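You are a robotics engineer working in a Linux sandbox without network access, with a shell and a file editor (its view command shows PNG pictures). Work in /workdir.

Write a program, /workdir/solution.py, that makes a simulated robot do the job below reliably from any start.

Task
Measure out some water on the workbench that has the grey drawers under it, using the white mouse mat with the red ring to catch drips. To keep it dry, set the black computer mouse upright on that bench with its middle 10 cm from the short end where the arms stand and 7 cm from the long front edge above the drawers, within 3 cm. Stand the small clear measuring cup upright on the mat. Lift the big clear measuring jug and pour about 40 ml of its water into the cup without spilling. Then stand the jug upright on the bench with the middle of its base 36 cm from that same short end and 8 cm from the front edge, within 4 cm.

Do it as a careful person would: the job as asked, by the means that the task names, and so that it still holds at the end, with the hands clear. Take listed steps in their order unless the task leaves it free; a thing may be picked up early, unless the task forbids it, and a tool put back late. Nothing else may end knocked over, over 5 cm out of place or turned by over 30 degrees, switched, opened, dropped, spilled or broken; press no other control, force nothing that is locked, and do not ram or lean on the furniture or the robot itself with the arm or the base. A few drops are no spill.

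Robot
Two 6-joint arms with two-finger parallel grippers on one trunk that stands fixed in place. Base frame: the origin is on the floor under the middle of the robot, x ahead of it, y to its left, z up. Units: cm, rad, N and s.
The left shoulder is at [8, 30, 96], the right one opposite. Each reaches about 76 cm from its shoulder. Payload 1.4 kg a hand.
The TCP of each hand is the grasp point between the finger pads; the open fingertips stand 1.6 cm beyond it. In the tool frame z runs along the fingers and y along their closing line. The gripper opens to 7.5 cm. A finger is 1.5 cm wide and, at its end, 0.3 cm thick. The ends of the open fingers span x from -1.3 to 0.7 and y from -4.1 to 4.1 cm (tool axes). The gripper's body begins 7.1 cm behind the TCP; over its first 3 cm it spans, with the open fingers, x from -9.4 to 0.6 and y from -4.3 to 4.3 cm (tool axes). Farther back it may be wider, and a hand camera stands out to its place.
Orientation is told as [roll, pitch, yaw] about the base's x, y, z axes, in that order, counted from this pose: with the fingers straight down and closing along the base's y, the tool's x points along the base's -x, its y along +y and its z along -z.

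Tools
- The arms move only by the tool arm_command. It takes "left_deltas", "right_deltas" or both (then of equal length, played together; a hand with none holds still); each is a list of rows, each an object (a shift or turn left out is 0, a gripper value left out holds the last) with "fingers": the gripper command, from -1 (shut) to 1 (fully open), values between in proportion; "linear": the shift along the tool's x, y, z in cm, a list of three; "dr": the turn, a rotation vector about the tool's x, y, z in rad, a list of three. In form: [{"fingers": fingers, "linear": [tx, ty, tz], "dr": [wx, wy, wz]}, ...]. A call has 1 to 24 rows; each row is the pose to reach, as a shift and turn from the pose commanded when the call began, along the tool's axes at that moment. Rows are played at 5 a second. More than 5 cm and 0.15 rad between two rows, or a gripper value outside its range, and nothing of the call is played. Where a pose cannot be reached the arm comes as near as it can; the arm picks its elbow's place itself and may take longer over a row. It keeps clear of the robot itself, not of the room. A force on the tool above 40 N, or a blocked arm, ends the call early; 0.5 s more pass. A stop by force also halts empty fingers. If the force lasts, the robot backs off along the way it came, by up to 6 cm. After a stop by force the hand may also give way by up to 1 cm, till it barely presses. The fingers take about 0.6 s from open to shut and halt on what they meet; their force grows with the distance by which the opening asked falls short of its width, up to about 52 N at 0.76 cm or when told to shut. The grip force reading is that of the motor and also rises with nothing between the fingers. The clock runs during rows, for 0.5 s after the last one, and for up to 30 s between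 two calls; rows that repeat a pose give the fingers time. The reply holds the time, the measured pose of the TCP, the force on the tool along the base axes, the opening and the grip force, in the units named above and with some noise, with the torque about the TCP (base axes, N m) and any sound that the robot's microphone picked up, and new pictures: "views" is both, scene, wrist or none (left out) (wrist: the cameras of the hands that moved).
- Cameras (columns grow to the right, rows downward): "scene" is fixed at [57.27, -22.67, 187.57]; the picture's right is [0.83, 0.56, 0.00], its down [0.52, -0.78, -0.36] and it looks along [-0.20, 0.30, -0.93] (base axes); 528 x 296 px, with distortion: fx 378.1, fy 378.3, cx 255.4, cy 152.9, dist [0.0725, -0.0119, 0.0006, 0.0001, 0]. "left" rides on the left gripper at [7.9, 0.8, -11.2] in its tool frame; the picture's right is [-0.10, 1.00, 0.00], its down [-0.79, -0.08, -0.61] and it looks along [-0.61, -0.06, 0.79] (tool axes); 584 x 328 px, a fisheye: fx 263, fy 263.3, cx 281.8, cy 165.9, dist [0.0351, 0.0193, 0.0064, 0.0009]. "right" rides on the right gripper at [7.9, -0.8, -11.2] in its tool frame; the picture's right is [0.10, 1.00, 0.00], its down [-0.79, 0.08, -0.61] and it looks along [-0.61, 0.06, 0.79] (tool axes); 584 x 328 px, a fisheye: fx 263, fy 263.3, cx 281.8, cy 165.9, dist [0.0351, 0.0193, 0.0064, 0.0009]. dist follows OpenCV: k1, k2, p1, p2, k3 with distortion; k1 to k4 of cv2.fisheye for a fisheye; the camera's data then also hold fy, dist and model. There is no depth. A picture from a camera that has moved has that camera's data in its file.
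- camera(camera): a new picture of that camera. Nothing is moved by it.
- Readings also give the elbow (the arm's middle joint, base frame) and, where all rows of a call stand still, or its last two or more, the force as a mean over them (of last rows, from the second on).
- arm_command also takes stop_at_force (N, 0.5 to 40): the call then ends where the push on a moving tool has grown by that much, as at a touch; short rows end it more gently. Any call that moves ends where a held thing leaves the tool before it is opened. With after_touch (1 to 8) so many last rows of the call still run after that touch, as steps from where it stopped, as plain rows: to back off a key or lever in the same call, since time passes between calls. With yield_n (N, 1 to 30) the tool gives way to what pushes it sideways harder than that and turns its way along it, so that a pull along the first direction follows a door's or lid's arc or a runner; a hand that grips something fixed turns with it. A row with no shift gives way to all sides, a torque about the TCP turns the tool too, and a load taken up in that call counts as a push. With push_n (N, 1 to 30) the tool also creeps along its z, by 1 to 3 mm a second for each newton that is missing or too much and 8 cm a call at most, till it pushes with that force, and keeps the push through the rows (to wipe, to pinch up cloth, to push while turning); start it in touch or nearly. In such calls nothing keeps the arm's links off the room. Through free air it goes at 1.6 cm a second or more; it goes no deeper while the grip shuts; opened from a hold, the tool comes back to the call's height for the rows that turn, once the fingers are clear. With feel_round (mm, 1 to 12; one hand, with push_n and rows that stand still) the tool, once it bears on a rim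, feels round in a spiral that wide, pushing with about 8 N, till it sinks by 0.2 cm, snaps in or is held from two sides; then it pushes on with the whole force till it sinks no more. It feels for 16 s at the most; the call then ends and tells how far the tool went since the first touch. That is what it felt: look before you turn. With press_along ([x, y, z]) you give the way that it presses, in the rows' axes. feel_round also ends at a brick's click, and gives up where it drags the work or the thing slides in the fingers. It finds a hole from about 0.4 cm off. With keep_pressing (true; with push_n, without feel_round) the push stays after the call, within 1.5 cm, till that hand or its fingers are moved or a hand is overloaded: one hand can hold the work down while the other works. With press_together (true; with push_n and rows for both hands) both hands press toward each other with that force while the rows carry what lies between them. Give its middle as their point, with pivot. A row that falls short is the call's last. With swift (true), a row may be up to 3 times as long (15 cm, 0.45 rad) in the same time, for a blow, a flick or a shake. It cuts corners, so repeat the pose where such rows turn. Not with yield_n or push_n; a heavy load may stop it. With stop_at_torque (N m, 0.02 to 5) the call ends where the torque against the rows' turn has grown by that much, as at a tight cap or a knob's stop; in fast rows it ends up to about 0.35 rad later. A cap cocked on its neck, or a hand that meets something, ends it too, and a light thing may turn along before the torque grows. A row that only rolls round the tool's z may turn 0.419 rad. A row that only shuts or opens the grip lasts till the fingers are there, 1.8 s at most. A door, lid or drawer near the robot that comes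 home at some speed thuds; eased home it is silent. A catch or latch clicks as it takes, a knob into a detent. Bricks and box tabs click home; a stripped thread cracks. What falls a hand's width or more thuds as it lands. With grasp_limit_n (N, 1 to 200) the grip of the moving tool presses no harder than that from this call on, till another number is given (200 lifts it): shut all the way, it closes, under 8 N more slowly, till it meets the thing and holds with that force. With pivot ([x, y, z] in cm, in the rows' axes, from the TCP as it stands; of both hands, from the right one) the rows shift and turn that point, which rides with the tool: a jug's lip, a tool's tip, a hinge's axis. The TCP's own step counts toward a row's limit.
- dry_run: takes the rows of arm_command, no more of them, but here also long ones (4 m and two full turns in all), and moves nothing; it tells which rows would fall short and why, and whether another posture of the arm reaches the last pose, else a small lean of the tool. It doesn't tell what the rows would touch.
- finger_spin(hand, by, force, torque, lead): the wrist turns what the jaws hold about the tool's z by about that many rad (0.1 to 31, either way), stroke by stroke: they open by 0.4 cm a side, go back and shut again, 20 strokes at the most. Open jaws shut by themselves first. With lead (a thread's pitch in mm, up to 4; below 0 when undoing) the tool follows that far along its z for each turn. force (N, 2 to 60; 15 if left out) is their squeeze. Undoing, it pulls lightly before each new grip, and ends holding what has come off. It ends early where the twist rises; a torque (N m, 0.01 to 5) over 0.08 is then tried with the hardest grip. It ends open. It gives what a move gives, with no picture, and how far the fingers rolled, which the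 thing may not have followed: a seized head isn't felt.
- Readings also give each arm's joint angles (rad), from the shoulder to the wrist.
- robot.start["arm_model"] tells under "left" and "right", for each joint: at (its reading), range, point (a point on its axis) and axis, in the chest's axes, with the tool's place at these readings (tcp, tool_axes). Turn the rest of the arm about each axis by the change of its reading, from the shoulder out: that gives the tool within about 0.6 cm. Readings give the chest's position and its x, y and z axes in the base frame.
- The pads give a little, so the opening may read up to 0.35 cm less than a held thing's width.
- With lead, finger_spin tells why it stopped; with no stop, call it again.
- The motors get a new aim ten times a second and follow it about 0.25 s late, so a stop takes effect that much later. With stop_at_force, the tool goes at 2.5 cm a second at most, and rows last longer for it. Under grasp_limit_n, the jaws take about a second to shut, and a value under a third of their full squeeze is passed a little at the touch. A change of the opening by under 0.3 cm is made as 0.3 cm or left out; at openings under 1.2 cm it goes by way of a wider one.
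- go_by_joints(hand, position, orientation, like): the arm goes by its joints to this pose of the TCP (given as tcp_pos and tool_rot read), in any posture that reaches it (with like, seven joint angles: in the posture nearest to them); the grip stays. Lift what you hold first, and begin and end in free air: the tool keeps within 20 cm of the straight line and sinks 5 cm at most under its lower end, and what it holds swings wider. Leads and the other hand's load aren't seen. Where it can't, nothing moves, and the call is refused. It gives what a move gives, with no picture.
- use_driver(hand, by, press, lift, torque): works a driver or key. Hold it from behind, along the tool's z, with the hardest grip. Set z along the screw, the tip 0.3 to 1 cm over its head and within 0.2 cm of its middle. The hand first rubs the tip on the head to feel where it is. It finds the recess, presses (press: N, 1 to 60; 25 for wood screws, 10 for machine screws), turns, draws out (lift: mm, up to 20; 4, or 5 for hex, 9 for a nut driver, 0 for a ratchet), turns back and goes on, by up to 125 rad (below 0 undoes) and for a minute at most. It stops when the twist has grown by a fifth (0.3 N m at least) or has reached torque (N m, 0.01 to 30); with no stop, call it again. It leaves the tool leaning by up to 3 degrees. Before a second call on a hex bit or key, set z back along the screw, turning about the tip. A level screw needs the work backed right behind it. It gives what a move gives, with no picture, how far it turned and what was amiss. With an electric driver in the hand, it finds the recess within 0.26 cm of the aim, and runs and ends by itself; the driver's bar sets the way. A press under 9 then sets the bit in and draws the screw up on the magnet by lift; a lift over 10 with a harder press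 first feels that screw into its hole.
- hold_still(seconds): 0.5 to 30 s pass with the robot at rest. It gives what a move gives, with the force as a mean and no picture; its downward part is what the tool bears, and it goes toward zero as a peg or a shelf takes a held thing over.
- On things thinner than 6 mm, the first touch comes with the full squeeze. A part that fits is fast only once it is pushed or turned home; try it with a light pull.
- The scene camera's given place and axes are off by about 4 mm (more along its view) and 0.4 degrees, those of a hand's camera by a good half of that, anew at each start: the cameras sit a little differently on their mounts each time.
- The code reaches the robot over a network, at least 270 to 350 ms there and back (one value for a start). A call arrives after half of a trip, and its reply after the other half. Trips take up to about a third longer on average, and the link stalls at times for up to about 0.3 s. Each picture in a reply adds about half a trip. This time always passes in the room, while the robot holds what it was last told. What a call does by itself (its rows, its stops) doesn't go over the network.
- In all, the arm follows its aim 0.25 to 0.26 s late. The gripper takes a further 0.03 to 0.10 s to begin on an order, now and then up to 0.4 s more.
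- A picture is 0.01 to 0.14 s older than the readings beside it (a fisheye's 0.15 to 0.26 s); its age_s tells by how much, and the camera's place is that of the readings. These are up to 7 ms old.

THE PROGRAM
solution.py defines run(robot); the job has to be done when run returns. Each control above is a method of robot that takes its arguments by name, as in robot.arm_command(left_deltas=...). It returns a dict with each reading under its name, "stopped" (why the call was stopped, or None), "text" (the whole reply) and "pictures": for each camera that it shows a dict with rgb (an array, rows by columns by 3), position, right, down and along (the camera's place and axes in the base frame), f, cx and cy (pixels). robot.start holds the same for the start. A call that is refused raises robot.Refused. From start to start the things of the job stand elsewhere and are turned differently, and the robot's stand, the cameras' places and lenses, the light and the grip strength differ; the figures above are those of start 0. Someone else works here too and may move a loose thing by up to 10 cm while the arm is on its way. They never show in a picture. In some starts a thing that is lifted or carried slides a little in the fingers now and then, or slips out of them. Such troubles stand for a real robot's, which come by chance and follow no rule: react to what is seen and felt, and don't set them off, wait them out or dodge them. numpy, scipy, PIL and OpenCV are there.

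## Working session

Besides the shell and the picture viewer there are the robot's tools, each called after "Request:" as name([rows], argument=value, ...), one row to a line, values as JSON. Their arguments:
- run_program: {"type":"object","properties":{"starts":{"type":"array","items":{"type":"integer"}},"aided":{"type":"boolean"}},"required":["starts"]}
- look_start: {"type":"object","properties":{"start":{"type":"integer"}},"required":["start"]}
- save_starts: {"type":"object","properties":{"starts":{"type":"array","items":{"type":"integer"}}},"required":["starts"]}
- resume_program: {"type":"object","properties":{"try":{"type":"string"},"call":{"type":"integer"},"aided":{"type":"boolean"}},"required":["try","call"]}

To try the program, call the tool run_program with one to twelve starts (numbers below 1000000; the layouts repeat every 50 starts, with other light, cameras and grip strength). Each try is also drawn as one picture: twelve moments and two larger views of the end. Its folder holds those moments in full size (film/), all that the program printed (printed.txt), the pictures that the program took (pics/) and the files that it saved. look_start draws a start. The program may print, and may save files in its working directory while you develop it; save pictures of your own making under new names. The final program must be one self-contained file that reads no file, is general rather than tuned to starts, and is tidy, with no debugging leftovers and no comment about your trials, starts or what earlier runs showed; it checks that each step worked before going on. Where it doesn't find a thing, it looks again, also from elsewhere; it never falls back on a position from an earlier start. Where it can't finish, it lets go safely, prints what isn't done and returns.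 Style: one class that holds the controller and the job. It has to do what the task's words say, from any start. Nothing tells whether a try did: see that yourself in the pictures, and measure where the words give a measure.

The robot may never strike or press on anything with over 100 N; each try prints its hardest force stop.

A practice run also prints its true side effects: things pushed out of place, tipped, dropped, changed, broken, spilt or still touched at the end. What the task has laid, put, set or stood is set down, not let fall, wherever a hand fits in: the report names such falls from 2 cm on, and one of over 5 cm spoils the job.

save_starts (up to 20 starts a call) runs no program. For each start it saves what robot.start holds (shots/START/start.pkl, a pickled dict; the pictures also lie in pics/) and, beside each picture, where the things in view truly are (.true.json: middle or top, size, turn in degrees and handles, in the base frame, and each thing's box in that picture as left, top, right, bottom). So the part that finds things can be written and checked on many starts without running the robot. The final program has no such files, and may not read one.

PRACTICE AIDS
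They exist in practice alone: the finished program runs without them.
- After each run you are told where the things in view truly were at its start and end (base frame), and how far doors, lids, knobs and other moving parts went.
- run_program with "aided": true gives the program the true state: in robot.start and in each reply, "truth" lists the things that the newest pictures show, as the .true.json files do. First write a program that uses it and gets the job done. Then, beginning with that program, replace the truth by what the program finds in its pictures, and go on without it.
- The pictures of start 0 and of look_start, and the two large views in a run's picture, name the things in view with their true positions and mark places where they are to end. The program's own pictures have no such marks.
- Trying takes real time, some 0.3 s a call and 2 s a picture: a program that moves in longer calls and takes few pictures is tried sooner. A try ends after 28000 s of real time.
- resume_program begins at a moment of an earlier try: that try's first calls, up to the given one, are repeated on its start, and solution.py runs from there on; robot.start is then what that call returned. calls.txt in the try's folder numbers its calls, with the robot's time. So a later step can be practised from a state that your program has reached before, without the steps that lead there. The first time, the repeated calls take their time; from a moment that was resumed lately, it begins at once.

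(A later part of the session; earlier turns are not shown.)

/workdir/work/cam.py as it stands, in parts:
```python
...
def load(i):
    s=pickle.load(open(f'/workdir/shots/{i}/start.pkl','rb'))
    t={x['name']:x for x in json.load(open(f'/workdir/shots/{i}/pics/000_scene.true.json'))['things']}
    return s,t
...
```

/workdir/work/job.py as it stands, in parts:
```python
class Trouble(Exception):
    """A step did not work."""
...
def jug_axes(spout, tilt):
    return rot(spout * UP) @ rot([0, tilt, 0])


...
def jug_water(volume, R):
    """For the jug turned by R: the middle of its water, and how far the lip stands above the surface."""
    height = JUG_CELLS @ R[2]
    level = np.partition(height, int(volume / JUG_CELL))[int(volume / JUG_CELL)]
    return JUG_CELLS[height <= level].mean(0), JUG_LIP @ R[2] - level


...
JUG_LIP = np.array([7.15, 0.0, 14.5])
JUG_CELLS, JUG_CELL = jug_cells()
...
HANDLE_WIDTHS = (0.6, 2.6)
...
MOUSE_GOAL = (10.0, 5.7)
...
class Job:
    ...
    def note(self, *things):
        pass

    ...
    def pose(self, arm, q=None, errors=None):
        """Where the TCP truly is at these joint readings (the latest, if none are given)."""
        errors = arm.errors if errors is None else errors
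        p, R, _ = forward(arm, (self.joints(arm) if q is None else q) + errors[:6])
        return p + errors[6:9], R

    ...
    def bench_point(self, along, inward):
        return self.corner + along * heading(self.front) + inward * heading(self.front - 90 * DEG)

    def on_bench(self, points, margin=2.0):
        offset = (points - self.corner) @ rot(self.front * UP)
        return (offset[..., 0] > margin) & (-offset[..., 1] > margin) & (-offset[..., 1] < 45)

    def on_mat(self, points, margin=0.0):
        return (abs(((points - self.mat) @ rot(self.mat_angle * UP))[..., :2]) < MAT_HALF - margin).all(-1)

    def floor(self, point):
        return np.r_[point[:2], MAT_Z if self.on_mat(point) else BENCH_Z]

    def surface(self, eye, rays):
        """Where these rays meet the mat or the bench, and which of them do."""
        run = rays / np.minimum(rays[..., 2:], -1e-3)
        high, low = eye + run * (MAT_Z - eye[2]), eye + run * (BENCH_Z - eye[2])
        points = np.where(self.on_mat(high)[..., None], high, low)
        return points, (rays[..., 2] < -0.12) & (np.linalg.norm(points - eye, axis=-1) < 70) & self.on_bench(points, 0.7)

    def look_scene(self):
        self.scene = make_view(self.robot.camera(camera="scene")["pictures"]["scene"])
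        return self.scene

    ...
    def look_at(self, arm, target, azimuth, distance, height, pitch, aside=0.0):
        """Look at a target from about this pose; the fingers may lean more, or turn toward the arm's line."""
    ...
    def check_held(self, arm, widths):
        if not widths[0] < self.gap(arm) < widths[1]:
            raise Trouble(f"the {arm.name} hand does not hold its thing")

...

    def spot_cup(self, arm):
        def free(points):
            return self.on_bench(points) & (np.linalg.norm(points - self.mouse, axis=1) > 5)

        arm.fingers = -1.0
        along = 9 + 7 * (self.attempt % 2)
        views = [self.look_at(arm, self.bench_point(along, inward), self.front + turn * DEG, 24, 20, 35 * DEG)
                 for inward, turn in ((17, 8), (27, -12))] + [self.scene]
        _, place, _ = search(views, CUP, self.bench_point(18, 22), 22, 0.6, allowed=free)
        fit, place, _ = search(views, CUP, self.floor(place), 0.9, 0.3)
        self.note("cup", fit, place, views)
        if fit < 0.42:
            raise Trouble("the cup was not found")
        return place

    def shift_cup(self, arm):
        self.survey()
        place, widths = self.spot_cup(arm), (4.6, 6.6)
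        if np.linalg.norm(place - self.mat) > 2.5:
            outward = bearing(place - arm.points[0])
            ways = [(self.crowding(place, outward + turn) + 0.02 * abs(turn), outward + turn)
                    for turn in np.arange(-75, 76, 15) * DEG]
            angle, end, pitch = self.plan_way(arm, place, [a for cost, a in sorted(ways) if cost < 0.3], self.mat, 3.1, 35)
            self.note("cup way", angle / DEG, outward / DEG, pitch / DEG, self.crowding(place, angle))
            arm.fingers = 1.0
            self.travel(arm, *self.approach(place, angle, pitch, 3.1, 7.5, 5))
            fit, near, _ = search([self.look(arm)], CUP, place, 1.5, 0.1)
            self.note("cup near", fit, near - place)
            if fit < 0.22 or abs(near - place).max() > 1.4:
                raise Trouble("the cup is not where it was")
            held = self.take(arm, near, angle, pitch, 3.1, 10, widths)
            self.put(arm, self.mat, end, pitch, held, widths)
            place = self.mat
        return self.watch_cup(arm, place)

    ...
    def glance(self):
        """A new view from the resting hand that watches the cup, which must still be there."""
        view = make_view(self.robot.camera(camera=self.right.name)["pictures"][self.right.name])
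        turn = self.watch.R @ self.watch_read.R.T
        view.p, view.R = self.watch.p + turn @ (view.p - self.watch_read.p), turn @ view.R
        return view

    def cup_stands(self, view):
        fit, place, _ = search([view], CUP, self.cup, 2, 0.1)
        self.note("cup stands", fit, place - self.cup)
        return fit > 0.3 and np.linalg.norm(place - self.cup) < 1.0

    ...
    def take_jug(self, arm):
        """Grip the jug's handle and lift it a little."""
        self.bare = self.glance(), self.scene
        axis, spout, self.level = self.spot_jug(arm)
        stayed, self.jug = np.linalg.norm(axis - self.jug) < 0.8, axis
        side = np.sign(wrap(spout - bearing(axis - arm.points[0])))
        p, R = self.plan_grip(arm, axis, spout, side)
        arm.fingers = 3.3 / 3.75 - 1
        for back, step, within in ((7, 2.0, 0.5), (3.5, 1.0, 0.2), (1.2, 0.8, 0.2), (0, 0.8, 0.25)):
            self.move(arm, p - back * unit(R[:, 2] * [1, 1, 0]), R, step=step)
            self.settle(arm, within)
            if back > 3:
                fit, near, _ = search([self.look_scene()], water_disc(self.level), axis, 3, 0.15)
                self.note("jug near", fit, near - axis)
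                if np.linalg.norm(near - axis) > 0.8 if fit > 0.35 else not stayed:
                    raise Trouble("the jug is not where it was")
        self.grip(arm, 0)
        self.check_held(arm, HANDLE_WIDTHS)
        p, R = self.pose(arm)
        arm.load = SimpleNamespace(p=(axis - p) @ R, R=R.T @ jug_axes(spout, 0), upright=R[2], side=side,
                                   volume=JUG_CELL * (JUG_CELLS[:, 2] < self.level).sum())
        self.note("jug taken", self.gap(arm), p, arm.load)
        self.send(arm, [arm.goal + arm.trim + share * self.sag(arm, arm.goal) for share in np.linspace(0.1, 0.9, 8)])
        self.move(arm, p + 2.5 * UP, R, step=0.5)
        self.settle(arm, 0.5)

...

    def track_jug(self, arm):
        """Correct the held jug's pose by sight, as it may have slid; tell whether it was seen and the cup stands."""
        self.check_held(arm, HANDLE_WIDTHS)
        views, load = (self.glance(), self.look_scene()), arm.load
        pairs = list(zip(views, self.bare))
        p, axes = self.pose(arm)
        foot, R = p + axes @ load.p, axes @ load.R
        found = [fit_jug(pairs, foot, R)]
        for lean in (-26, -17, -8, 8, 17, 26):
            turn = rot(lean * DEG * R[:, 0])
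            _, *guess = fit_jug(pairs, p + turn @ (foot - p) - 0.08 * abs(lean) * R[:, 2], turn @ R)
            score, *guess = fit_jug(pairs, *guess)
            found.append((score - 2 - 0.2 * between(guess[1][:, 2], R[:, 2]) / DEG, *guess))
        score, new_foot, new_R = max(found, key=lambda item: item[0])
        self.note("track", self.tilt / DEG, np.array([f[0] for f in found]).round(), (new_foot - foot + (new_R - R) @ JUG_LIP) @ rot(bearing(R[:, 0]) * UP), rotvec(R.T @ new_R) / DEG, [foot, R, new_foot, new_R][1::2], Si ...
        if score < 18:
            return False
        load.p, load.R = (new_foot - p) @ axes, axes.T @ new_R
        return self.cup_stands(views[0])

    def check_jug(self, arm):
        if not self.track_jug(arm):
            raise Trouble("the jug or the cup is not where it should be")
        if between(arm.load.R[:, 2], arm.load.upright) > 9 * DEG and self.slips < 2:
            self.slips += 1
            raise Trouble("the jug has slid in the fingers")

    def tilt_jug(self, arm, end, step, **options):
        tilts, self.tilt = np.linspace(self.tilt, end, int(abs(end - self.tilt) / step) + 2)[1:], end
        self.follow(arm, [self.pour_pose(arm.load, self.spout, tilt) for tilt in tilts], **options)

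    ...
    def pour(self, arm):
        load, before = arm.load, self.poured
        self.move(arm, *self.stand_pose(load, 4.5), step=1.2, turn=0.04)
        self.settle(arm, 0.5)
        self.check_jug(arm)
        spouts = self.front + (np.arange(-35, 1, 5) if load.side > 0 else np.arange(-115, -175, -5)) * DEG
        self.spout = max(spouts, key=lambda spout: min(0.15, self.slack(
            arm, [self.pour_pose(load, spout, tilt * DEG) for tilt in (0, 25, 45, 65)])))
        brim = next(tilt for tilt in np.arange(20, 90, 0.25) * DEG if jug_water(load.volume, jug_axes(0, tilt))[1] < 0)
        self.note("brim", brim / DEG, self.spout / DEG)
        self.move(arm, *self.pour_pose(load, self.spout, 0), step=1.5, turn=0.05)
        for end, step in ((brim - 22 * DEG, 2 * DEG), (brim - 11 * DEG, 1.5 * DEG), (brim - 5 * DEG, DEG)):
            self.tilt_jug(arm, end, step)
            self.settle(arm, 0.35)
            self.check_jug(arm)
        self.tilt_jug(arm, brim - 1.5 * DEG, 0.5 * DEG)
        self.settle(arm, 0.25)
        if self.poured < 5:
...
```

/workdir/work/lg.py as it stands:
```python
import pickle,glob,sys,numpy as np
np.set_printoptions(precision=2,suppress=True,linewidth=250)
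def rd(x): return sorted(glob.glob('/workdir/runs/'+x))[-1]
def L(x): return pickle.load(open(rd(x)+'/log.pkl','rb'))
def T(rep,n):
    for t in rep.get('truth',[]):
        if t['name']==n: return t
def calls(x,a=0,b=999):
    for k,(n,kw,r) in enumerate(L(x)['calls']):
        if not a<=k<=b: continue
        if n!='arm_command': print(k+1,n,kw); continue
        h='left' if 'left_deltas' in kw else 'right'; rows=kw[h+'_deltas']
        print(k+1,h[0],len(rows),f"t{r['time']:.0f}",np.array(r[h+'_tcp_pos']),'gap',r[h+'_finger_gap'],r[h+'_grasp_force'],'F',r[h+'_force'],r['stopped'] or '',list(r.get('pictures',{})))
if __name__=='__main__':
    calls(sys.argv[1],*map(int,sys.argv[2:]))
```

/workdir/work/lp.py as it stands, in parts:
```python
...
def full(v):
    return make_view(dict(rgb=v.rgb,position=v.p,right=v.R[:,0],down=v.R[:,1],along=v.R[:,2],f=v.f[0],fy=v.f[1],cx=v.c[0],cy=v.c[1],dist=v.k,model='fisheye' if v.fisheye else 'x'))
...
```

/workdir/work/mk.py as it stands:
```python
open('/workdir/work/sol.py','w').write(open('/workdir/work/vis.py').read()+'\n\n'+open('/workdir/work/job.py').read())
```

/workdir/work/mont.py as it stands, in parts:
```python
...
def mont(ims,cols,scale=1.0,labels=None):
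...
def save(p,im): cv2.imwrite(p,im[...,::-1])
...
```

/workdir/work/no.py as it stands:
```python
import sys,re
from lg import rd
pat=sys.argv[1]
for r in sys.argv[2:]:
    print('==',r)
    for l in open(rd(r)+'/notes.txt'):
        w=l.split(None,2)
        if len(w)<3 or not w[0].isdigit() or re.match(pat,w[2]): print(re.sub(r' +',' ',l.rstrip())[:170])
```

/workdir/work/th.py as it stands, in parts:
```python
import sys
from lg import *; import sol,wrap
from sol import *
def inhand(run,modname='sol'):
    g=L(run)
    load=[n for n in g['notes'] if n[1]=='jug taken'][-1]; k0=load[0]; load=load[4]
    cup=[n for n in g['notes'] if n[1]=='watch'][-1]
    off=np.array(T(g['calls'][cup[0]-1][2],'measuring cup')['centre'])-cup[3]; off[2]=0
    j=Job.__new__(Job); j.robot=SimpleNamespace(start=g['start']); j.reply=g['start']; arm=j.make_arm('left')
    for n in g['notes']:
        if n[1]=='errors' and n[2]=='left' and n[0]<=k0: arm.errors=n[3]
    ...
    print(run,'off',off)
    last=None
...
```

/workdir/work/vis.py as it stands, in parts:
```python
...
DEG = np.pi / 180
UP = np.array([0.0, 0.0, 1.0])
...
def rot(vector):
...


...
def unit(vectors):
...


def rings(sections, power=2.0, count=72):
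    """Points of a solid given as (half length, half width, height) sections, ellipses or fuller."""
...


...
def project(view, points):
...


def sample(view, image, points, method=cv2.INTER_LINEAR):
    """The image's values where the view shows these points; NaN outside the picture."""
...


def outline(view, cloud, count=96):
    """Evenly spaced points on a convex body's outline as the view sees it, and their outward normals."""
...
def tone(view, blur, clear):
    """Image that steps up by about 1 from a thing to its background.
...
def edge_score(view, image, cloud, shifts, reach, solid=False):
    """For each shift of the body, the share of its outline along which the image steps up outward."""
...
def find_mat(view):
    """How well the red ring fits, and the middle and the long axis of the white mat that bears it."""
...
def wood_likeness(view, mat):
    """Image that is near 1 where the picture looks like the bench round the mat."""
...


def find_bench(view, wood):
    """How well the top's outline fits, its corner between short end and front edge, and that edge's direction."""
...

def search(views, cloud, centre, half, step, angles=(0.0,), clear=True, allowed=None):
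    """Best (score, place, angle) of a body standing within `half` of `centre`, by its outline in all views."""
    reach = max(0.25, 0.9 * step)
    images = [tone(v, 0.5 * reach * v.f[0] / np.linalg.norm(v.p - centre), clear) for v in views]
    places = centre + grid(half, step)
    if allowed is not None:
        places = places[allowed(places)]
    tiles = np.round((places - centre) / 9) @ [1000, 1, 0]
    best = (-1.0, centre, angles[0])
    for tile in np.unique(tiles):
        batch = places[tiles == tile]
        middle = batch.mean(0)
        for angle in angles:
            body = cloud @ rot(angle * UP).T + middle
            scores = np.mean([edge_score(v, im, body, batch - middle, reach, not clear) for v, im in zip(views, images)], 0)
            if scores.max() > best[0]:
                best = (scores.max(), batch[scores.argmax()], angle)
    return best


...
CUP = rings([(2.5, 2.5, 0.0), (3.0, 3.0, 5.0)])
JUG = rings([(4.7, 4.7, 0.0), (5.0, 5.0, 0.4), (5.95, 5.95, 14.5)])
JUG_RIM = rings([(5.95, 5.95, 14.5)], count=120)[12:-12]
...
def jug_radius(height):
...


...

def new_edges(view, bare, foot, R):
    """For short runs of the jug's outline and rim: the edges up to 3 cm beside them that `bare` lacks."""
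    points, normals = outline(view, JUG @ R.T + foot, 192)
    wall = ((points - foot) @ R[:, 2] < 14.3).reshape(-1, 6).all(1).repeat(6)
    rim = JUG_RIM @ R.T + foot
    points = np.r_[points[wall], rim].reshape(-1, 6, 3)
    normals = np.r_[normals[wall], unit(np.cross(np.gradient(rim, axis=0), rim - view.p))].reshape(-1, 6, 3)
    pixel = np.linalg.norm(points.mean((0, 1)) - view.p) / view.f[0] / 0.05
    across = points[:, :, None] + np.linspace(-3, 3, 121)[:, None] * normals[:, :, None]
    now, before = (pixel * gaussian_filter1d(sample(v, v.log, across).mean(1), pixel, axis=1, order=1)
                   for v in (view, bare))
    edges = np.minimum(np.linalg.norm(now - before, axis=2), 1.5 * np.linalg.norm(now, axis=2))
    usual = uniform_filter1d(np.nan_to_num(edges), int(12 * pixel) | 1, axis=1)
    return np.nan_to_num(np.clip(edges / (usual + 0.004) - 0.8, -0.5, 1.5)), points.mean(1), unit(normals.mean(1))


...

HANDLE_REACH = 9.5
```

```bash
cd /workdir/work; cat mont.py; cat > t8.py <<'E'
from lg import *; from sol import *; from lp import full
from mont import *
import json
g=L('019_start46')
ns=[n for n in g['notes'] if n[1]=='cup'][:2]
ims=[]
for n in ns:
    for v in n[4][:2]:
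        v=full(v); im=v.rgb.copy()
        for pl,c in ((np.array([44.05,-17.9,92]),(0,255,0)),(np.array([67.33,-18.5,92]),(255,0,0))):
            for u in project(v,outline(v,CUP+pl,24)[0]): cv2.circle(im,tuple(int(x) for x in u),0,c,-1)
        ims.append(im)
im=np.vstack([np.hstack(ims[:2]),np.hstack(ims[2:])])
cv2.imwrite('a.png',cv2.resize(im,None,fx=1.4,fy=1.4,interpolation=cv2.INTER_CUBIC)[...,::-1])
out=[]
for i in range(50):
    t=json.load(open(glob.glob(f'/workdir/shots/{i}/pics/*scene.true.json')[0]))
    t=t if isinstance(t,list) else t.get('things',t)
    d={x['name']:np.array(x['centre']) for x in t if 'centre' in x}
    c=np.array([21.67,-0.86,92]) if i not in(4,22,39) else np.array([21.67,-8.7,92])
    if 'measuring cup' in d: out.append(tuple((((d['measuring cup']-c)@rot(45*DEG*UP))[:2]*[1,-1]).round().astype(int).tolist()))
print(out)
E
rm -f a.png; python t8.py
```

```text
import pickle,sys,numpy as np,cv2
def mont(ims,cols,scale=1.0,labels=None):
    ims=[cv2.resize(i,None,fx=scale,fy=scale,interpolation=cv2.INTER_CUBIC if scale>1 else cv2.INTER_AREA) for i in ims]
    h=max(i.shape[0] for i in ims); w=max(i.shape[1] for i in ims)
    rows=(len(ims)+cols-1)//cols
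    out=np.zeros((rows*h,cols*w,3),np.uint8)
    for k,i in enumerate(ims):
        i=np.ascontiguousarray(i)
        if labels: cv2.putText(i,str(labels[k]),(3,16),0,0.55,(255,255,0),2)
        out[k//cols*h:k//cols*h+i.shape[0],k%cols*w:k%cols*w+i.shape[1]]=i
    return out
def save(p,im): cv2.imwrite(p,im[...,::-1])
if __name__=='__main__':
    for b in range(5):
        ids=range(b*12,b*12+12)
        save(f'work/m{b}.png',mont([pickle.load(open(f'shots/{i}/start.pkl','rb'))['pictures']['scene']['rgb'] for i in ids],3,1,list(ids)))
[(3, 19), (6, 22), (6, 18), (4, 26), (4, 27), (6, 17), (5, 25), (3, 26), (5, 24), (5, 19), (4, 23), (4, 23), (6, 28), (3, 21), (6, 20), (4, 26), (6, 27), (4, 18), (4, 26), (6, 17), (5, 18), (3, 21), (5, 18), (6, 21), (6, 23), (7, 16), (4, 24), (6, 29), (6, 17), (5, 26), (6, 16), (6, 19), (6, 22), (6, 19), (3, 28), (4, 25), (4, 24), (5, 24), (5, 17), (6, 16), (5, 25), (6, 21), (5, 22), (6, 29), (4, 26), (4, 19), (4, 27), (4, 23), (4, 25), (4, 27)]
```

View /workdir/work/a.png

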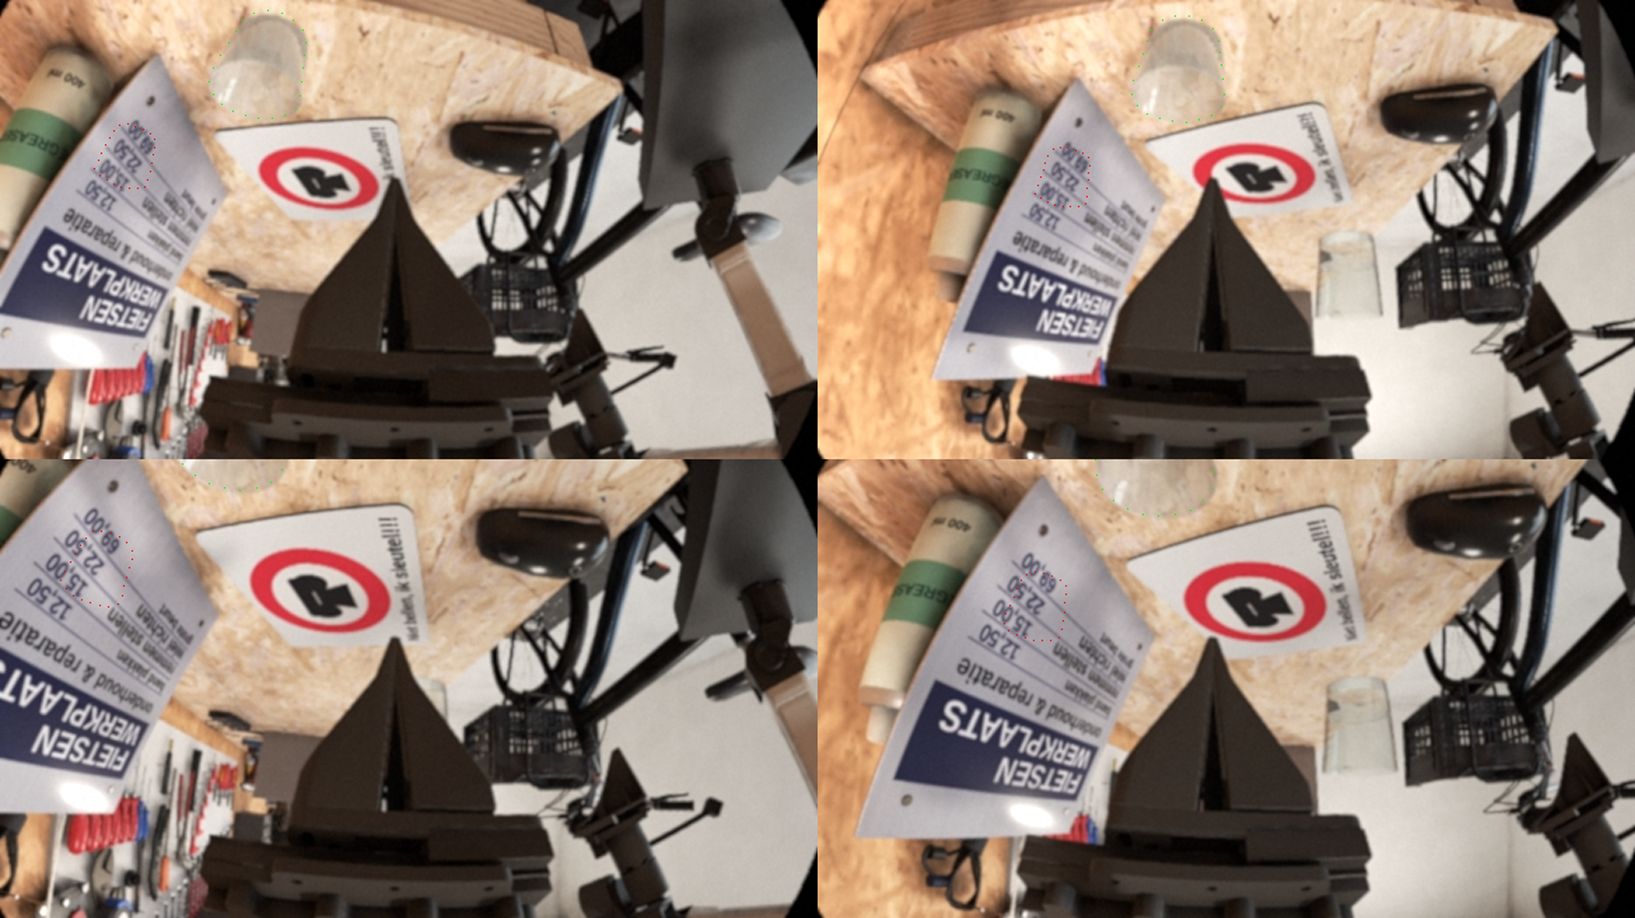

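```bash
cd /workdir/work; python - <<'E'
s=open('vis.py').read()
s=s.replace('''def search(views, cloud, centre, half, step, angles=(0.0,), clear=True, allowed=None):
    """Best (score, place, angle) of a body standing within `half` of `centre`, by its outline in all views."""''','''def wood_round(view, places):
    """For each place, the share of a small circle round it that shows the bench's warm colour."""
    warm = view.lit & (view.log[..., 0] - view.log[..., 2] > view.warmest - 0.2)
    return np.nan_to_num(sample(view, warm.astype(np.float32), places[:, None] + rings([(5, 5, 0)], count=24))).mean(1)


def search(views, cloud, centre, half, step, angles=(0.0,), clear=True, allowed=None, spare=0):
    """Best (score, place, angle) of a body standing within `half` of `centre`, by its outline in the views.

    The `spare` views that show it worst are left out."""''')
s=s.replace('''            scores = np.mean([edge_score(v, im, body, batch - middle, reach, not clear) for v, im in zip(views, images)], 0)
''','''            scores = [edge_score(v, im, body, batch - middle, reach, not clear) for v, im in zip(views, images)]
            scores = np.sort(scores, 0)[spare:].mean(0)
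''')
open('vis.py','w').write(s)
s=open('job.py').read()
old=s[s.index("    def spot_cup(self, arm):"):s.index("    def shift_cup(self, arm):")]
new='''    def spot_cup(self, arm):
        def free(points):
            ground = self.on_mat(points, -2) | (np.max([wood_round(view, points) for view in views[:2]], 0) > 0.25)
            return ground & self.on_bench(points, 1.0) & (np.linalg.norm(points - self.mouse, axis=1) > 5)

        arm.fingers = -1.0
        along, height, aims = ((9, 20, ((17, 8), (27, -12))), (12, 25, ((12, 15), (23, -5))))[self.attempt % 2]
        views = [self.look_at(arm, self.bench_point(along, inward), self.front + turn * DEG, 24, height, 35 * DEG)
                 for inward, turn in aims] + [self.scene]
        _, place, _ = search(views, CUP, self.bench_point(18, 22), 22, 0.5, allowed=free, spare=1)
        fit, place, _ = search(views, CUP, self.floor(place), 0.9, 0.3, spare=1)
        self.note("cup", fit, place, views)
        if fit < 0.4:
            raise Trouble("the cup was not found")
        return place

'''
s=s.replace(old,new)
open('job.py','w').write(s)
E
python mk.py; cat > t8.py <<'E'
from lg import *; from sol import *; from lp import full
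import time
np.set_printoptions(precision=2,suppress=True,linewidth=200)
for run in sys.argv[1:]:
  g=L(run)
  j=Job.__new__(Job)
  for n in g['notes']:
    if n[1]=='cup':
        vs=[full(v) for v in n[4]]; sc=vs[2]
        fit,j.mat,j.mat_angle=find_mat(sc); wood=wood_likeness(sc,j.mat); fit,j.corner,j.front=find_bench(sc,wood)
        j.mouse=j.bench_point(*MOUSE_GOAL)
        def free(points):
            ground = j.on_mat(points, -2) | (np.max([wood_round(view, points) for view in vs[:2]], 0) > 0.25)
            return ground & j.on_bench(points, 1.0) & (np.linalg.norm(points - j.mouse, axis=1) > 5)
        t=time.time()
        f0,p,_=search(vs,CUP,j.bench_point(18,22),22,0.5,allowed=free,spare=1); f1,p,_=search(vs,CUP,j.floor(p),0.9,0.3,spare=1)
        t=time.time()-t
        g0,q,_=search(vs,CUP,j.bench_point(18,22),22,0.5,allowed=lambda x: free(x)&(np.linalg.norm(x-p,axis=1)>4),spare=1); g1,q,_=search(vs,CUP,j.floor(q),0.9,0.3,spare=1)
        print(run,'%.2f %.2f'%(f0,f1),p,'| second %.2f %.2f'%(g0,g1),q,'t %.1f'%t)
E
python t8.py 019_start46 019_start31
```

```text
019_start46 0.56 0.55 [ 44.16 -17.81  92.  ] | second 0.49 0.39 [ 55.86 -18.81  92.  ] t 0.2
019_start46 0.53 0.38 [49.36  3.59 92.3 ] | second 0.48 0.29 [54.06 -5.11 92.3 ] t 0.2
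019_start46 0.51 0.51 [ 44.16 -17.71  92.  ] | second 0.47 0.33 [ 54.96 -21.21  92.  ] t 0.2
019_start46 0.53 0.38 [49.36  3.59 92.3 ] | second 0.46 0.28 [53.76 -4.81 92.3 ] t 0.2
019_start46 0.53 0.57 [ 44.13 -17.86  92.  ] | second 0.46 0.33 [ 56.13 -21.86  92.  ] t 0.2
019_start46 0.54 0.39 [49.36  3.59 92.3 ] | second 0.46 0.30 [53.56 -4.81 92.3 ] t 0.2
019_start31 0.74 0.67 [ 39.7  -11.34  92.  ] | second 0.54 0.43 [ 57.4  -19.24  92.  ] t 0.2
```

```bash
cd /workdir/work; cat > t9.py <<'E'
from lg import *; from sol import *; import sol; from lp import full
np.set_printoptions(precision=2,suppress=True,linewidth=200)
def steps(view,place,reach):
    image=tone(view, 0.5*reach*view.f[0]/np.linalg.norm(view.p-place),True)
    points,normals=outline(view,CUP+place)
    s=sample(view,image,(points+reach*normals)[None])-sample(view,image,(points-reach*normals)[None])
    return np.clip(np.nan_to_num(s),-2,2).reshape(16,-1).mean(1)
for run in sys.argv[1:]:
  g=L(run)
  j=Job.__new__(Job)
  for n in [n for n in g['notes'] if n[1]=='cup'][:2]:
        vs=[full(v) for v in n[4]]; sc=vs[2]
        fit,j.mat,j.mat_angle=find_mat(sc); wood=wood_likeness(sc,j.mat); fit,j.corner,j.front=find_bench(sc,wood)
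        j.mouse=j.bench_point(*MOUSE_GOAL)
        def free(points):
            ground = j.on_mat(points, -2) | (np.max([wood_round(view, points) for view in vs[:2]], 0) > 0.25)
            return ground & j.on_bench(points, 1.0) & (np.linalg.norm(points - j.mouse, axis=1) > 5)
        ps=[]
        for k in range(2):
            f0,p,_=search(vs,CUP,j.bench_point(18,22),22,0.5,allowed=lambda x: free(x)&np.all([np.linalg.norm(x-p,axis=1)>4 for p in ps]+[np.ones(len(x),bool)],0),spare=1); f1,p,_=search(vs,CUP,j.floor(p),0.9,0.1,spare=1)
            ps.append(p); print(run,'%.2f %.2f'%(f0,f1),p)
            for v in vs: print('   ',(steps(v,p,0.25)*10).round().astype(int))
E
python t9.py 019_start46 019_start31
```

```text
019_start46 0.56 0.58 [ 44.06 -17.91  92.  ]
    [ 5  4  8  6 11 11 13 12  6  8  6 -4 -5  4  3  0]
    [ 7  7 11  9 10 10 13 12  6  8  7 -1 -2  4  4  5]
    [ -3 -10  -3 -12 -10  -6   2   3   4   4   3   3   3   2   2   2]
019_start46 0.49 0.39 [ 56.36 -18.61  92.  ]
    [14  4 14  2  5  4  0  2  1 10  3  0  0  0 10  8]
    [15  4 14  3  6  0  0  0 -1  6  1  0  0  0 10  7]
    [-3  4  1  2  3  0  0  0  1  1  1  0  0  0  1 -1]
019_start46 0.53 0.38 [49.56  3.89 92.3 ]
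    [-4  8 -4  5  6  2 10  8 14 13 11  2  0 -2  1  3]
    [-2  5 -3  2  4  1 10  7 11 10  7  1 -1  0  0  2]
    [  0   2   3  -2  -4   4   5   5   9  -5  -5   1   5   0 -10 -16]
019_start46 0.48 0.29 [53.76 -4.71 92.3 ]
    [ 7  1  0 13 15 20  8 -6  3  0  1 -3 10 -2  3  4]
    [ 4  0  0 10  5 12  7 -4  3  0  2 -2  3 -4  0  5]
    [ 0  0  0  0 -1 -1  4 -4  0 -1  0 -2 -1  1  3 -1]
019_start31 0.74 0.67 [ 39.8  -11.14  92.  ]
    [ 2  7  3  9 14 13 16 15  8  9  9  9  1  5  3  0]
    [ 3  6  3 12 17 16 19 15  9 10 10  9  2  4  3 -1]
    [ 3  5  6  8  6  6 10 11 10 10  6  3  4  6  4  3]
019_start31 0.54 0.43 [ 57.1  -19.34  92.  ]
    [17  4 11  3  5  7  2  3  2 12  1  1  0  0 12  8]
    [18  5  8  2  5  3  0  2  0 10  0  0  0  0 12  7]
    [ 4 -1  7  4  3  1  0  2  2  3 -1  0  0  1 -4 -9]
```

```bash
cd /workdir/work; python - <<'E'
s=open('job.py').read()
old=s[s.index("        fit, place, _ = search(views, CUP, self.floor(place), 0.9, 0.3, spare=1)"):s.index("    def shift_cup(self, arm):")]
new='''        views.append(self.look_at(arm, place, self.front + 20 * DEG, 21, 19, 35 * DEG, -25 * DEG))
        fit, place, _ = search(views, CUP, self.floor(place), 0.9, 0.15, spare=2)
        self.note("cup", fit, place, [search([v], CUP, place, 0.3, 0.1)[0] for v in views], views)
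        if fit < 0.45 or search(views[-1:], CUP, place, 0.6, 0.15)[0] < 0.3:
            raise Trouble("the cup was not found")
        return place

'''
s=s.replace(old,new)
open('job.py','w').write(s)
E
python mk.py; python no.py 'track|jug|brim|calm|cup stands' 019_start31; python th.py 019_start31
```

```text
== 019_start31
64 t104 cup stands 0.67 [0. 0. 0.]
68 t110 jug wide 0.71 [60.53 26.7 92. ]
74 t122 jug 0.98 [59.93 26.6 92. ] 5.60 0.24 -137.00
77 t129 jug near 0.91 [0. 0.15 0. ]
80 t132 jug near 0.84 [0.15 0.15 0. ]
83 t138 jug taken 0.96 [53.2 19.8 98.87]
90 t149 track 0.00 [53. 14. 21. 57. 49. 29. 20.] [ 0.22 -0.03 -1.25] [-2.31 7.05 -0.51]
90 t149 cup stands 0.72 [-0.1 0. 0. ]
90 t149 brim 52.50 10.50
95 t160 track 30.50 [33. 17. 17. 18. 32. 21. 20.] [ 0.57 -0.52 0.79] [ 2.78 -4.95 0. ]
95 t160 cup stands 0.71 [-0.1 0. 0. ]
98 t163 track 41.50 [33. 21. 26. 31. 31. 17. 16.] [-0.06 -0.08 -0.11] [ 0.59 -0.46 -0. ]
98 t163 cup stands 0.69 [-0.1 0. 0. ]
101 t167 track 47.50 [28. 15. 13. 21. 25. 14. 8.] [0.1 0.1 0.08] [ 1.29 -1.24 -0. ]
101 t167 cup stands 0.68 [-0.1 0. 0. ]
142 t202 calm 43.57
146 t212 track 0.00 [47. 14. 20. 50. 39. 26. 21.] [-0.28 0.39 -0.92] [-4.54 6.24 -0.48]
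146 t212 cup stands 0.68 [-0.3 -0.2 0. ]
155 t226 jug put [47.02 12.32 98.22] [ 0.03 0.63 0.57 0.22 0.21 -0.43]
162 t237 jug stands 0.86 [0.95 1.4 0. ]
019_start31 off [-1.25  0.8   0.  ]
74 tilt 23 [-22.81 -10.85  -3.3 ] yaw -103 -135.0 0 0.0
77 tilt 2 [ 0.71 -7.45  0.72] yaw -137 -135.0 0 3.3
80 tilt 2 [ 0.54 -3.96  0.49] yaw -137 -135.0 0 3.3
89 tilt 0 [ 0.17 -0.36 -0.43] yaw -134 -131.0 2 0.96
94 tilt 24 [ 0.49 -0.19 -0.21] yaw -169 -165.0 26 0.96
97 tilt 39 [ 0.64 -0.12 -0.03] yaw -169 -164.0 41 0.96
103 tilt 51 [ 0.68 -0.23  0.17] yaw -168 -163.0 52 0.96
142 tilt 52 [ 0.87 -0.01  0.17] yaw -169 -162.0 53 0.96
145 tilt 2 [ 0.05 -0.36 -0.33] yaw -135 -132.0 2 0.96
155 tilt 8 [ 0.2  -0.32 -0.1 ] yaw -133 -130.0 7 0.96
159 tilt 7 [  1.49 -10.18  -5.15] yaw -134 -134.0 0 2.96
```

```bash
cd /workdir/work; cat > tk.py <<'E'
from lg import *; from sol import *; from lp import full; from mont import *
def tracks(run):
    g=L(run)
    for n in g['notes']:
        if n[1]=='track':
            R,newR=n[6]; yield n[0],n[7].foot,R,n[7].new,newR,[full(v) for v in n[8]],[full(v) for v in n[9]],g
def crop(v,poses,size=16,out=330):
    foot,R=poses[0][:2]
    c=project(v,foot+8*R[:,2]); r=size*v.f[0]/np.linalg.norm(foot-v.p)*0.8
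    s=out/(2*r); M=np.array([[s,0,-(c[0]-r)*s],[0,s,-(c[1]-r)*s]])
    im=cv2.warpAffine(v.rgb,M,(out,out),flags=cv2.INTER_CUBIC)
    for foot,R,col in poses:
        pts=np.r_[outline(v,JUG@R.T+foot,48)[0],(JUG_RIM@R.T+foot)[::4]]
        for u in project(v,pts): cv2.circle(im,tuple(int(x) for x in (u@M[:,:2].T+M[:,2])),1,col,-1)
    return im
if __name__=='__main__':
    ims=[]
    for i,(k,foot,R,nf,nR,vs,bare,g) in enumerate(tracks(sys.argv[1])):
        if str(i) in sys.argv[2:]:
            for v,b in zip(vs,bare):
                ims+= [crop(v,[(foot,R,(0,255,0)),(nf,nR,(255,0,0))]),crop(v,[(foot,R,(0,255,0))][:1])*0+crop(b,[(foot,R,(0,255,0))])]
    save('a.png',mont(ims,4))
E
rm -f a.png; python tk.py 019_start31 0 1 4
```

```text
(no output)
```

View /workdir/work/a.png

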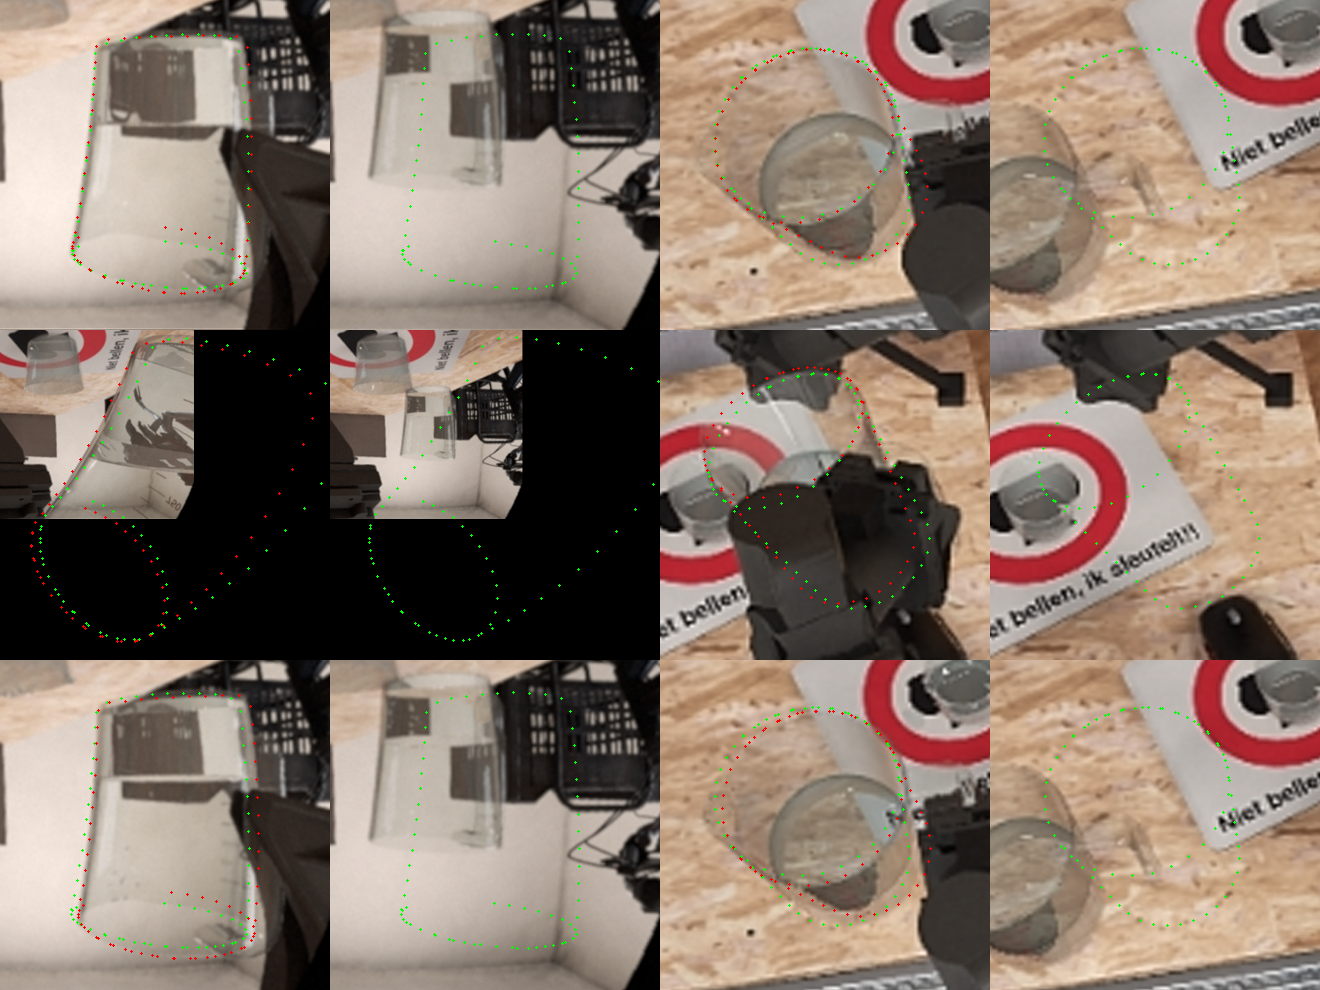

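```bash
cd /workdir/work; cp sol.py sol019.py; python - <<'E'
s=open('vis.py').read()
old=s[s.index("def new_edges(view, bare, foot, R):"):s.index("HANDLE_REACH = 9.5")]
new='''def jug_contours(view, foot, R, level):
    """Short runs of points on the jug's outline, its rim and its water's edge, and their normals in this view."""
    points, normals = outline(view, JUG @ R.T + foot, 192)
    round_ = rings([(1, 1, 0)], count=120)
    rise = round_ @ R[2]
    height = (level - (jug_radius(0) - 0.15) * rise) / (R[2, 2] + rise / 14.5)
    water = (round_ * (jug_radius(height)[:, None] - 0.15) + height[:, None] * UP) @ R.T + foot
    curves = [JUG_RIM @ R.T + foot, water]
    kept = np.r_[(points - foot) @ R[:, 2] < 14.3, np.ones(len(JUG_RIM), bool), abs(height - 7) < 6.5]
    normals = np.vstack([normals] + [unit(np.cross(np.gradient(curve, axis=0), curve - view.p)) for curve in curves])
    return (x.reshape(-1, 6, 3)[kept.reshape(-1, 6).all(1)] for x in (np.vstack([points] + curves), normals))


def new_edges(view, bare, points, normals):
    """For each run of points: the edges up to 3 cm beside it that the view `bare` lacks."""
    pixel = np.linalg.norm(points.mean((0, 1)) - view.p) / view.f[0] / 0.05
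    across = points[:, :, None] + np.linspace(-3, 3, 121)[:, None] * normals[:, :, None]
    now, before = (pixel * gaussian_filter1d(sample(v, v.log, across).mean(1), pixel, axis=1, order=1)
                   for v in (view, bare))
    edges = np.minimum(np.linalg.norm(now - before, axis=2), 1.5 * np.linalg.norm(now, axis=2))
    usual = uniform_filter1d(np.nan_to_num(edges), int(12 * pixel) | 1, axis=1)
    return np.nan_to_num(np.clip(edges / (usual + 0.004) - 0.8, -0.5, 1.5)), points.mean(1), unit(normals.mean(1))


PLAY = np.array([0.45, 0.45, 0.6, 2.5 * DEG, 1.2 * DEG, 2.0 * DEG])


def slid(grip, foot, R, slip):
    """The jug's foot and axes after a shift along its axes and a turn about the point where it is gripped."""
    turn = rot(R @ slip[3:])
    return grip + R @ slip[:3] + turn @ (foot - grip), turn @ R


def fit_jug(pairs, grip, foot, R, volume, slip):
    """Best (score, slip) of the held jug near this slip, from pairs of views with and without it."""
    at, axes = slid(grip, foot, R, slip)
    level = jug_water(volume, axes)[1]
    edges, points, normals = (np.vstack(part) for part in zip(*(
        new_edges(view, bare, *jug_contours(view, at, axes, level)) for view, bare in pairs)))
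    offsets = np.c_[normals @ R, np.cross(points - grip, normals) @ R].T / 0.05
    steps, best = PLAY * np.random.default_rng(0).normal(size=(4000, 6)), np.zeros((1, 6))
    for scale, blur, keep in ((1.4, 5, 30), (0.6, 3, 20), (0.25, 2, 10), (0.1, 1, 1)):
        trials = np.resize(best, steps.shape) + scale * steps
        soft = gaussian_filter1d(maximum_filter1d(edges, 2 * blur - 1, axis=1), 0.5 * blur, axis=1)
        scores = soft[np.arange(len(soft)), np.clip(np.round(trials @ offsets + 60), 0, 120).astype(int)].sum(1)
        size = ((slip + trials) / PLAY) ** 2
        scores -= 0.8 * size[:, [0, 1, 4, 5]].sum(1) + 2.0 * np.log1p(0.4 * size[:, 2:4].sum(1))
        best = trials[np.argsort(-scores)[:keep]]
    return scores.max(), slip + best[0]


'''
s=s.replace(old,new)
open('vis.py','w').write(s)
s=open('job.py').read()
s=s.replace('''    """For the jug turned by R: the middle of its water, and how far the lip stands above the surface."""''','''    """For the jug turned by R: the middle of its water, and the surface's height over its foot."""''')
s=s.replace("return JUG_CELLS[height <= level].mean(0), JUG_LIP @ R[2] - level","return JUG_CELLS[height <= level].mean(0), level")
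s=s.replace('''brim = next(tilt for tilt in np.arange(20, 90, 0.25) * DEG if jug_water(load.volume, jug_axes(0, tilt))[1] < 0)''','''brim = next(tilt for tilt in np.arange(20, 90, 0.25) * DEG
                    if jug_water(load.volume, jug_axes(0, tilt))[1] > JUG_LIP @ jug_axes(0, tilt)[2])''')
old=s[s.index("    def track_jug(self, arm):"):s.index("    def tilt_jug(self, arm")]
new='''    def track_jug(self, arm):
        """Correct the held jug's pose by sight, as it may have slid; tell whether it was seen and the cup stands."""
        self.check_held(arm, HANDLE_WIDTHS)
        views, load = (self.glance(), self.look_scene()), arm.load
        pairs = list(zip(views, self.bare))
        p, axes = self.pose(arm)
        gripped = p, p + axes @ load.gripped[0], axes @ load.gripped[1]
        found = []
        for lean in (0, -26, -17, -8, 8, 17, 26):
            _, slip = fit_jug(pairs, *gripped, load.volume, np.array([0, 0, -0.08 * abs(lean), lean * DEG, 0, 0]))
            found.append(fit_jug(pairs, *gripped, load.volume, slip))
        score, slip = max(found, key=lambda item: item[0])
        self.note("track", self.tilt / DEG, np.array([f[0] for f in found]).round(), slip[:3], slip[3:] / DEG, SimpleNamespace(gripped=gripped, volume=load.volume, slip=slip), views, self.bare)
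        if score < 18:
            return False
        foot, R = slid(*gripped, slip)
        load.p, load.R, load.lean = (foot - p) @ axes, axes.T @ R, slip[3]
        return self.cup_stands(views[0])

    def check_jug(self, arm):
        if not self.track_jug(arm):
            raise Trouble("the jug or the cup is not where it should be")
        if abs(arm.load.lean) > 9 * DEG and self.slips < 2:
            self.slips += 1
            raise Trouble("the jug has slid in the fingers")

'''
s=s.replace(old,new)
s=s.replace('''        arm.load = SimpleNamespace(p=(axis - p) @ R, R=R.T @ jug_axes(spout, 0), upright=R[2], side=side,
                                   volume=JUG_CELL * (JUG_CELLS[:, 2] < self.level).sum())
''','''        gripped = (axis - p) @ R, R.T @ jug_axes(spout, 0)
        arm.load = SimpleNamespace(gripped=gripped, p=gripped[0], R=gripped[1], lean=0.0, side=side,
                                   volume=JUG_CELL * (JUG_CELLS[:, 2] < self.level).sum())
''')
open('job.py','w').write(s)
E
python mk.py; sed -n 20,40p lp.py; cat jf2.py | head -40
```

```text
            if n[1]=='empty':
                if len(n)<5: continue
                s1,r1=full(n[4]),full(n[2])
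            else: s1,r1=make_view(r['pictures']['scene']),full(n[-1])
            off=np.array(c['centre'])-cup-[0,0,2.5]
            sp=bearing(Rj[:,2]); tl=np.arccos(Rj[2,2])
            Rt=rot((t['tilt']*DEG-tl)*heading(sp+np.pi/2))@Rj; Rt=rot(0.5*wrap(t['yaw']*DEG+np.pi-bearing(Rt[:,0]))*UP)@Rt
            ft=np.array(t['centre'])-off+Rt@[1.5,0,-7.25]
            yield SimpleNamespace(run=run,tilt=tl,s0=s0,s1=s1,r0=r0,r1=r1,foot=foot,R=Rj,ft=ft,Rt=Rt,cup=cup,sp=sp,vol=load.volume,tcp=p,axes=R,left=r.get('pictures',{}).get('left'),arm=arm,j=j,q=j.joints(arm),t=t)
RUNS='014_start12 014_start22 014_start3 014_start5 017_start5 017_start12 018_start22 018_start30 018_start4 018_start44 018_start17'.split()
if __name__=='__main__':
    ims=[];lab=[]
    for run in sys.argv[1:]:
        c=list(cases(run))[-1]; b=c.r1
        print(run,(c.ft+c.Rt@JUG_LIP-c.foot-c.R@JUG_LIP)@rot(c.sp*UP),c.t['tilt']-c.tilt/DEG)
        u=project(b,np.vstack([outline(b,JUG@c.Rt.T+c.ft,32)[0],JUG[72::4]@c.Rt.T+c.ft])); l=project(b,c.ft+c.Rt@JUG_LIP)
        im=cv2.resize(b.rgb[::-1,::-1][0:280,:310],None,fx=1.7,fy=1.7,interpolation=cv2.INTER_CUBIC); f=lambda u:([583,327]-u+0.5)*1.7
        for x in f(u): cv2.circle(im,tuple(x.astype(int)),1,(0,255,0),-1)
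        cv2.circle(im,tuple(f(l).astype(int)),3,(255,0,0),1)
        ims.append(im);lab.append(run)
    save('a.png',mont(ims,3,1,lab))
from jf import allcases
from lp import *
from scipy.ndimage import uniform_filter1d, gaussian_filter1d, maximum_filter1d
import time
BODY=rings([(4.7,4.7,0.0),(5.0,5.0,0.4),(5.95,5.95,14.5)])
RIM=rings([(5.95,5.95,14.5)],count=120)[12:-12]
OFF=np.arange(-3,3.01,0.05)
MODE='min'
def new_edges(view,bare,foot,R):
    points,normals=outline(view,BODY@R.T+foot,192)
    wall=(((points-foot)@R)[:,2]<14.3).reshape(-1,6).all(1).repeat(6)
    rim=RIM@R.T+foot
    points=np.r_[points[wall],rim].reshape(-1,6,3)
    normals=np.r_[normals[wall],unit(np.cross(np.gradient(rim,axis=0),rim-view.p))].reshape(-1,6,3)
    pixel=np.linalg.norm(points.mean((0,1))-view.p)/view.f[0]/0.05
    across=points[:,:,None]+OFF[:,None]*normals[:,:,None]
    now,before=(pixel*gaussian_filter1d(sample(v,v.log,across).mean(1),pixel,axis=1,order=1) for v in(view,bare))
    g=np.linalg.norm(now-before,axis=2)
    if MODE=='min': g=np.minimum(g,1.5*np.linalg.norm(now,axis=2))
    usual=uniform_filter1d(np.nan_to_num(g),int(12*pixel)|1,axis=1)
    return np.nan_to_num(np.clip(g/(usual+0.004)-0.8,-0.5,1.5)),points.mean(1),unit(normals.mean(1))
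Z=np.random.default_rng(0).normal(size=(4000,6))
SP=np.r_[0.7,0.7,0.7,[2.5*DEG]*3]
def fit(pairs,foot,R):
    c=foot+9*R[:,2]
    E,p,n=(np.vstack(x) for x in zip(*(new_edges(v,b,foot,R) for v,b in pairs)))
    J=np.c_[n,np.cross(p-c,n)]*SP; best=np.zeros((1,6))
    for scale,blur,keep in((1.2,5,30),(0.5,3,20),(0.2,2,10),(0.08,1,1)):
        X=best[np.arange(len(Z))%len(best)]+scale*Z
        S=gaussian_filter1d(maximum_filter1d(E,2*blur-1,axis=1),blur*0.5,axis=1)
        idx=np.clip(np.round((X@J.T+3)/0.05),0,len(OFF)-1).astype(int)
        raw=S[np.arange(len(E)),idx].sum(1); o=np.argsort(0.4*(X**2).sum(1)-raw)[:keep]; best=X[o]
    d=best[0]*SP; Q=rot(d[3:])
    return raw[o[0]],c+d[:3]+Q@(foot-c),Q@R
if __name__=='__main__':
    C=allcases(); M=np.array([-1.5,0,7.25])
    for MODE in('diff','min'):
        errs=[];sc=[];marg=[]
        for c in C:
            pairs=[(c.r1,c.r0),(c.s1,c.s0)]
```

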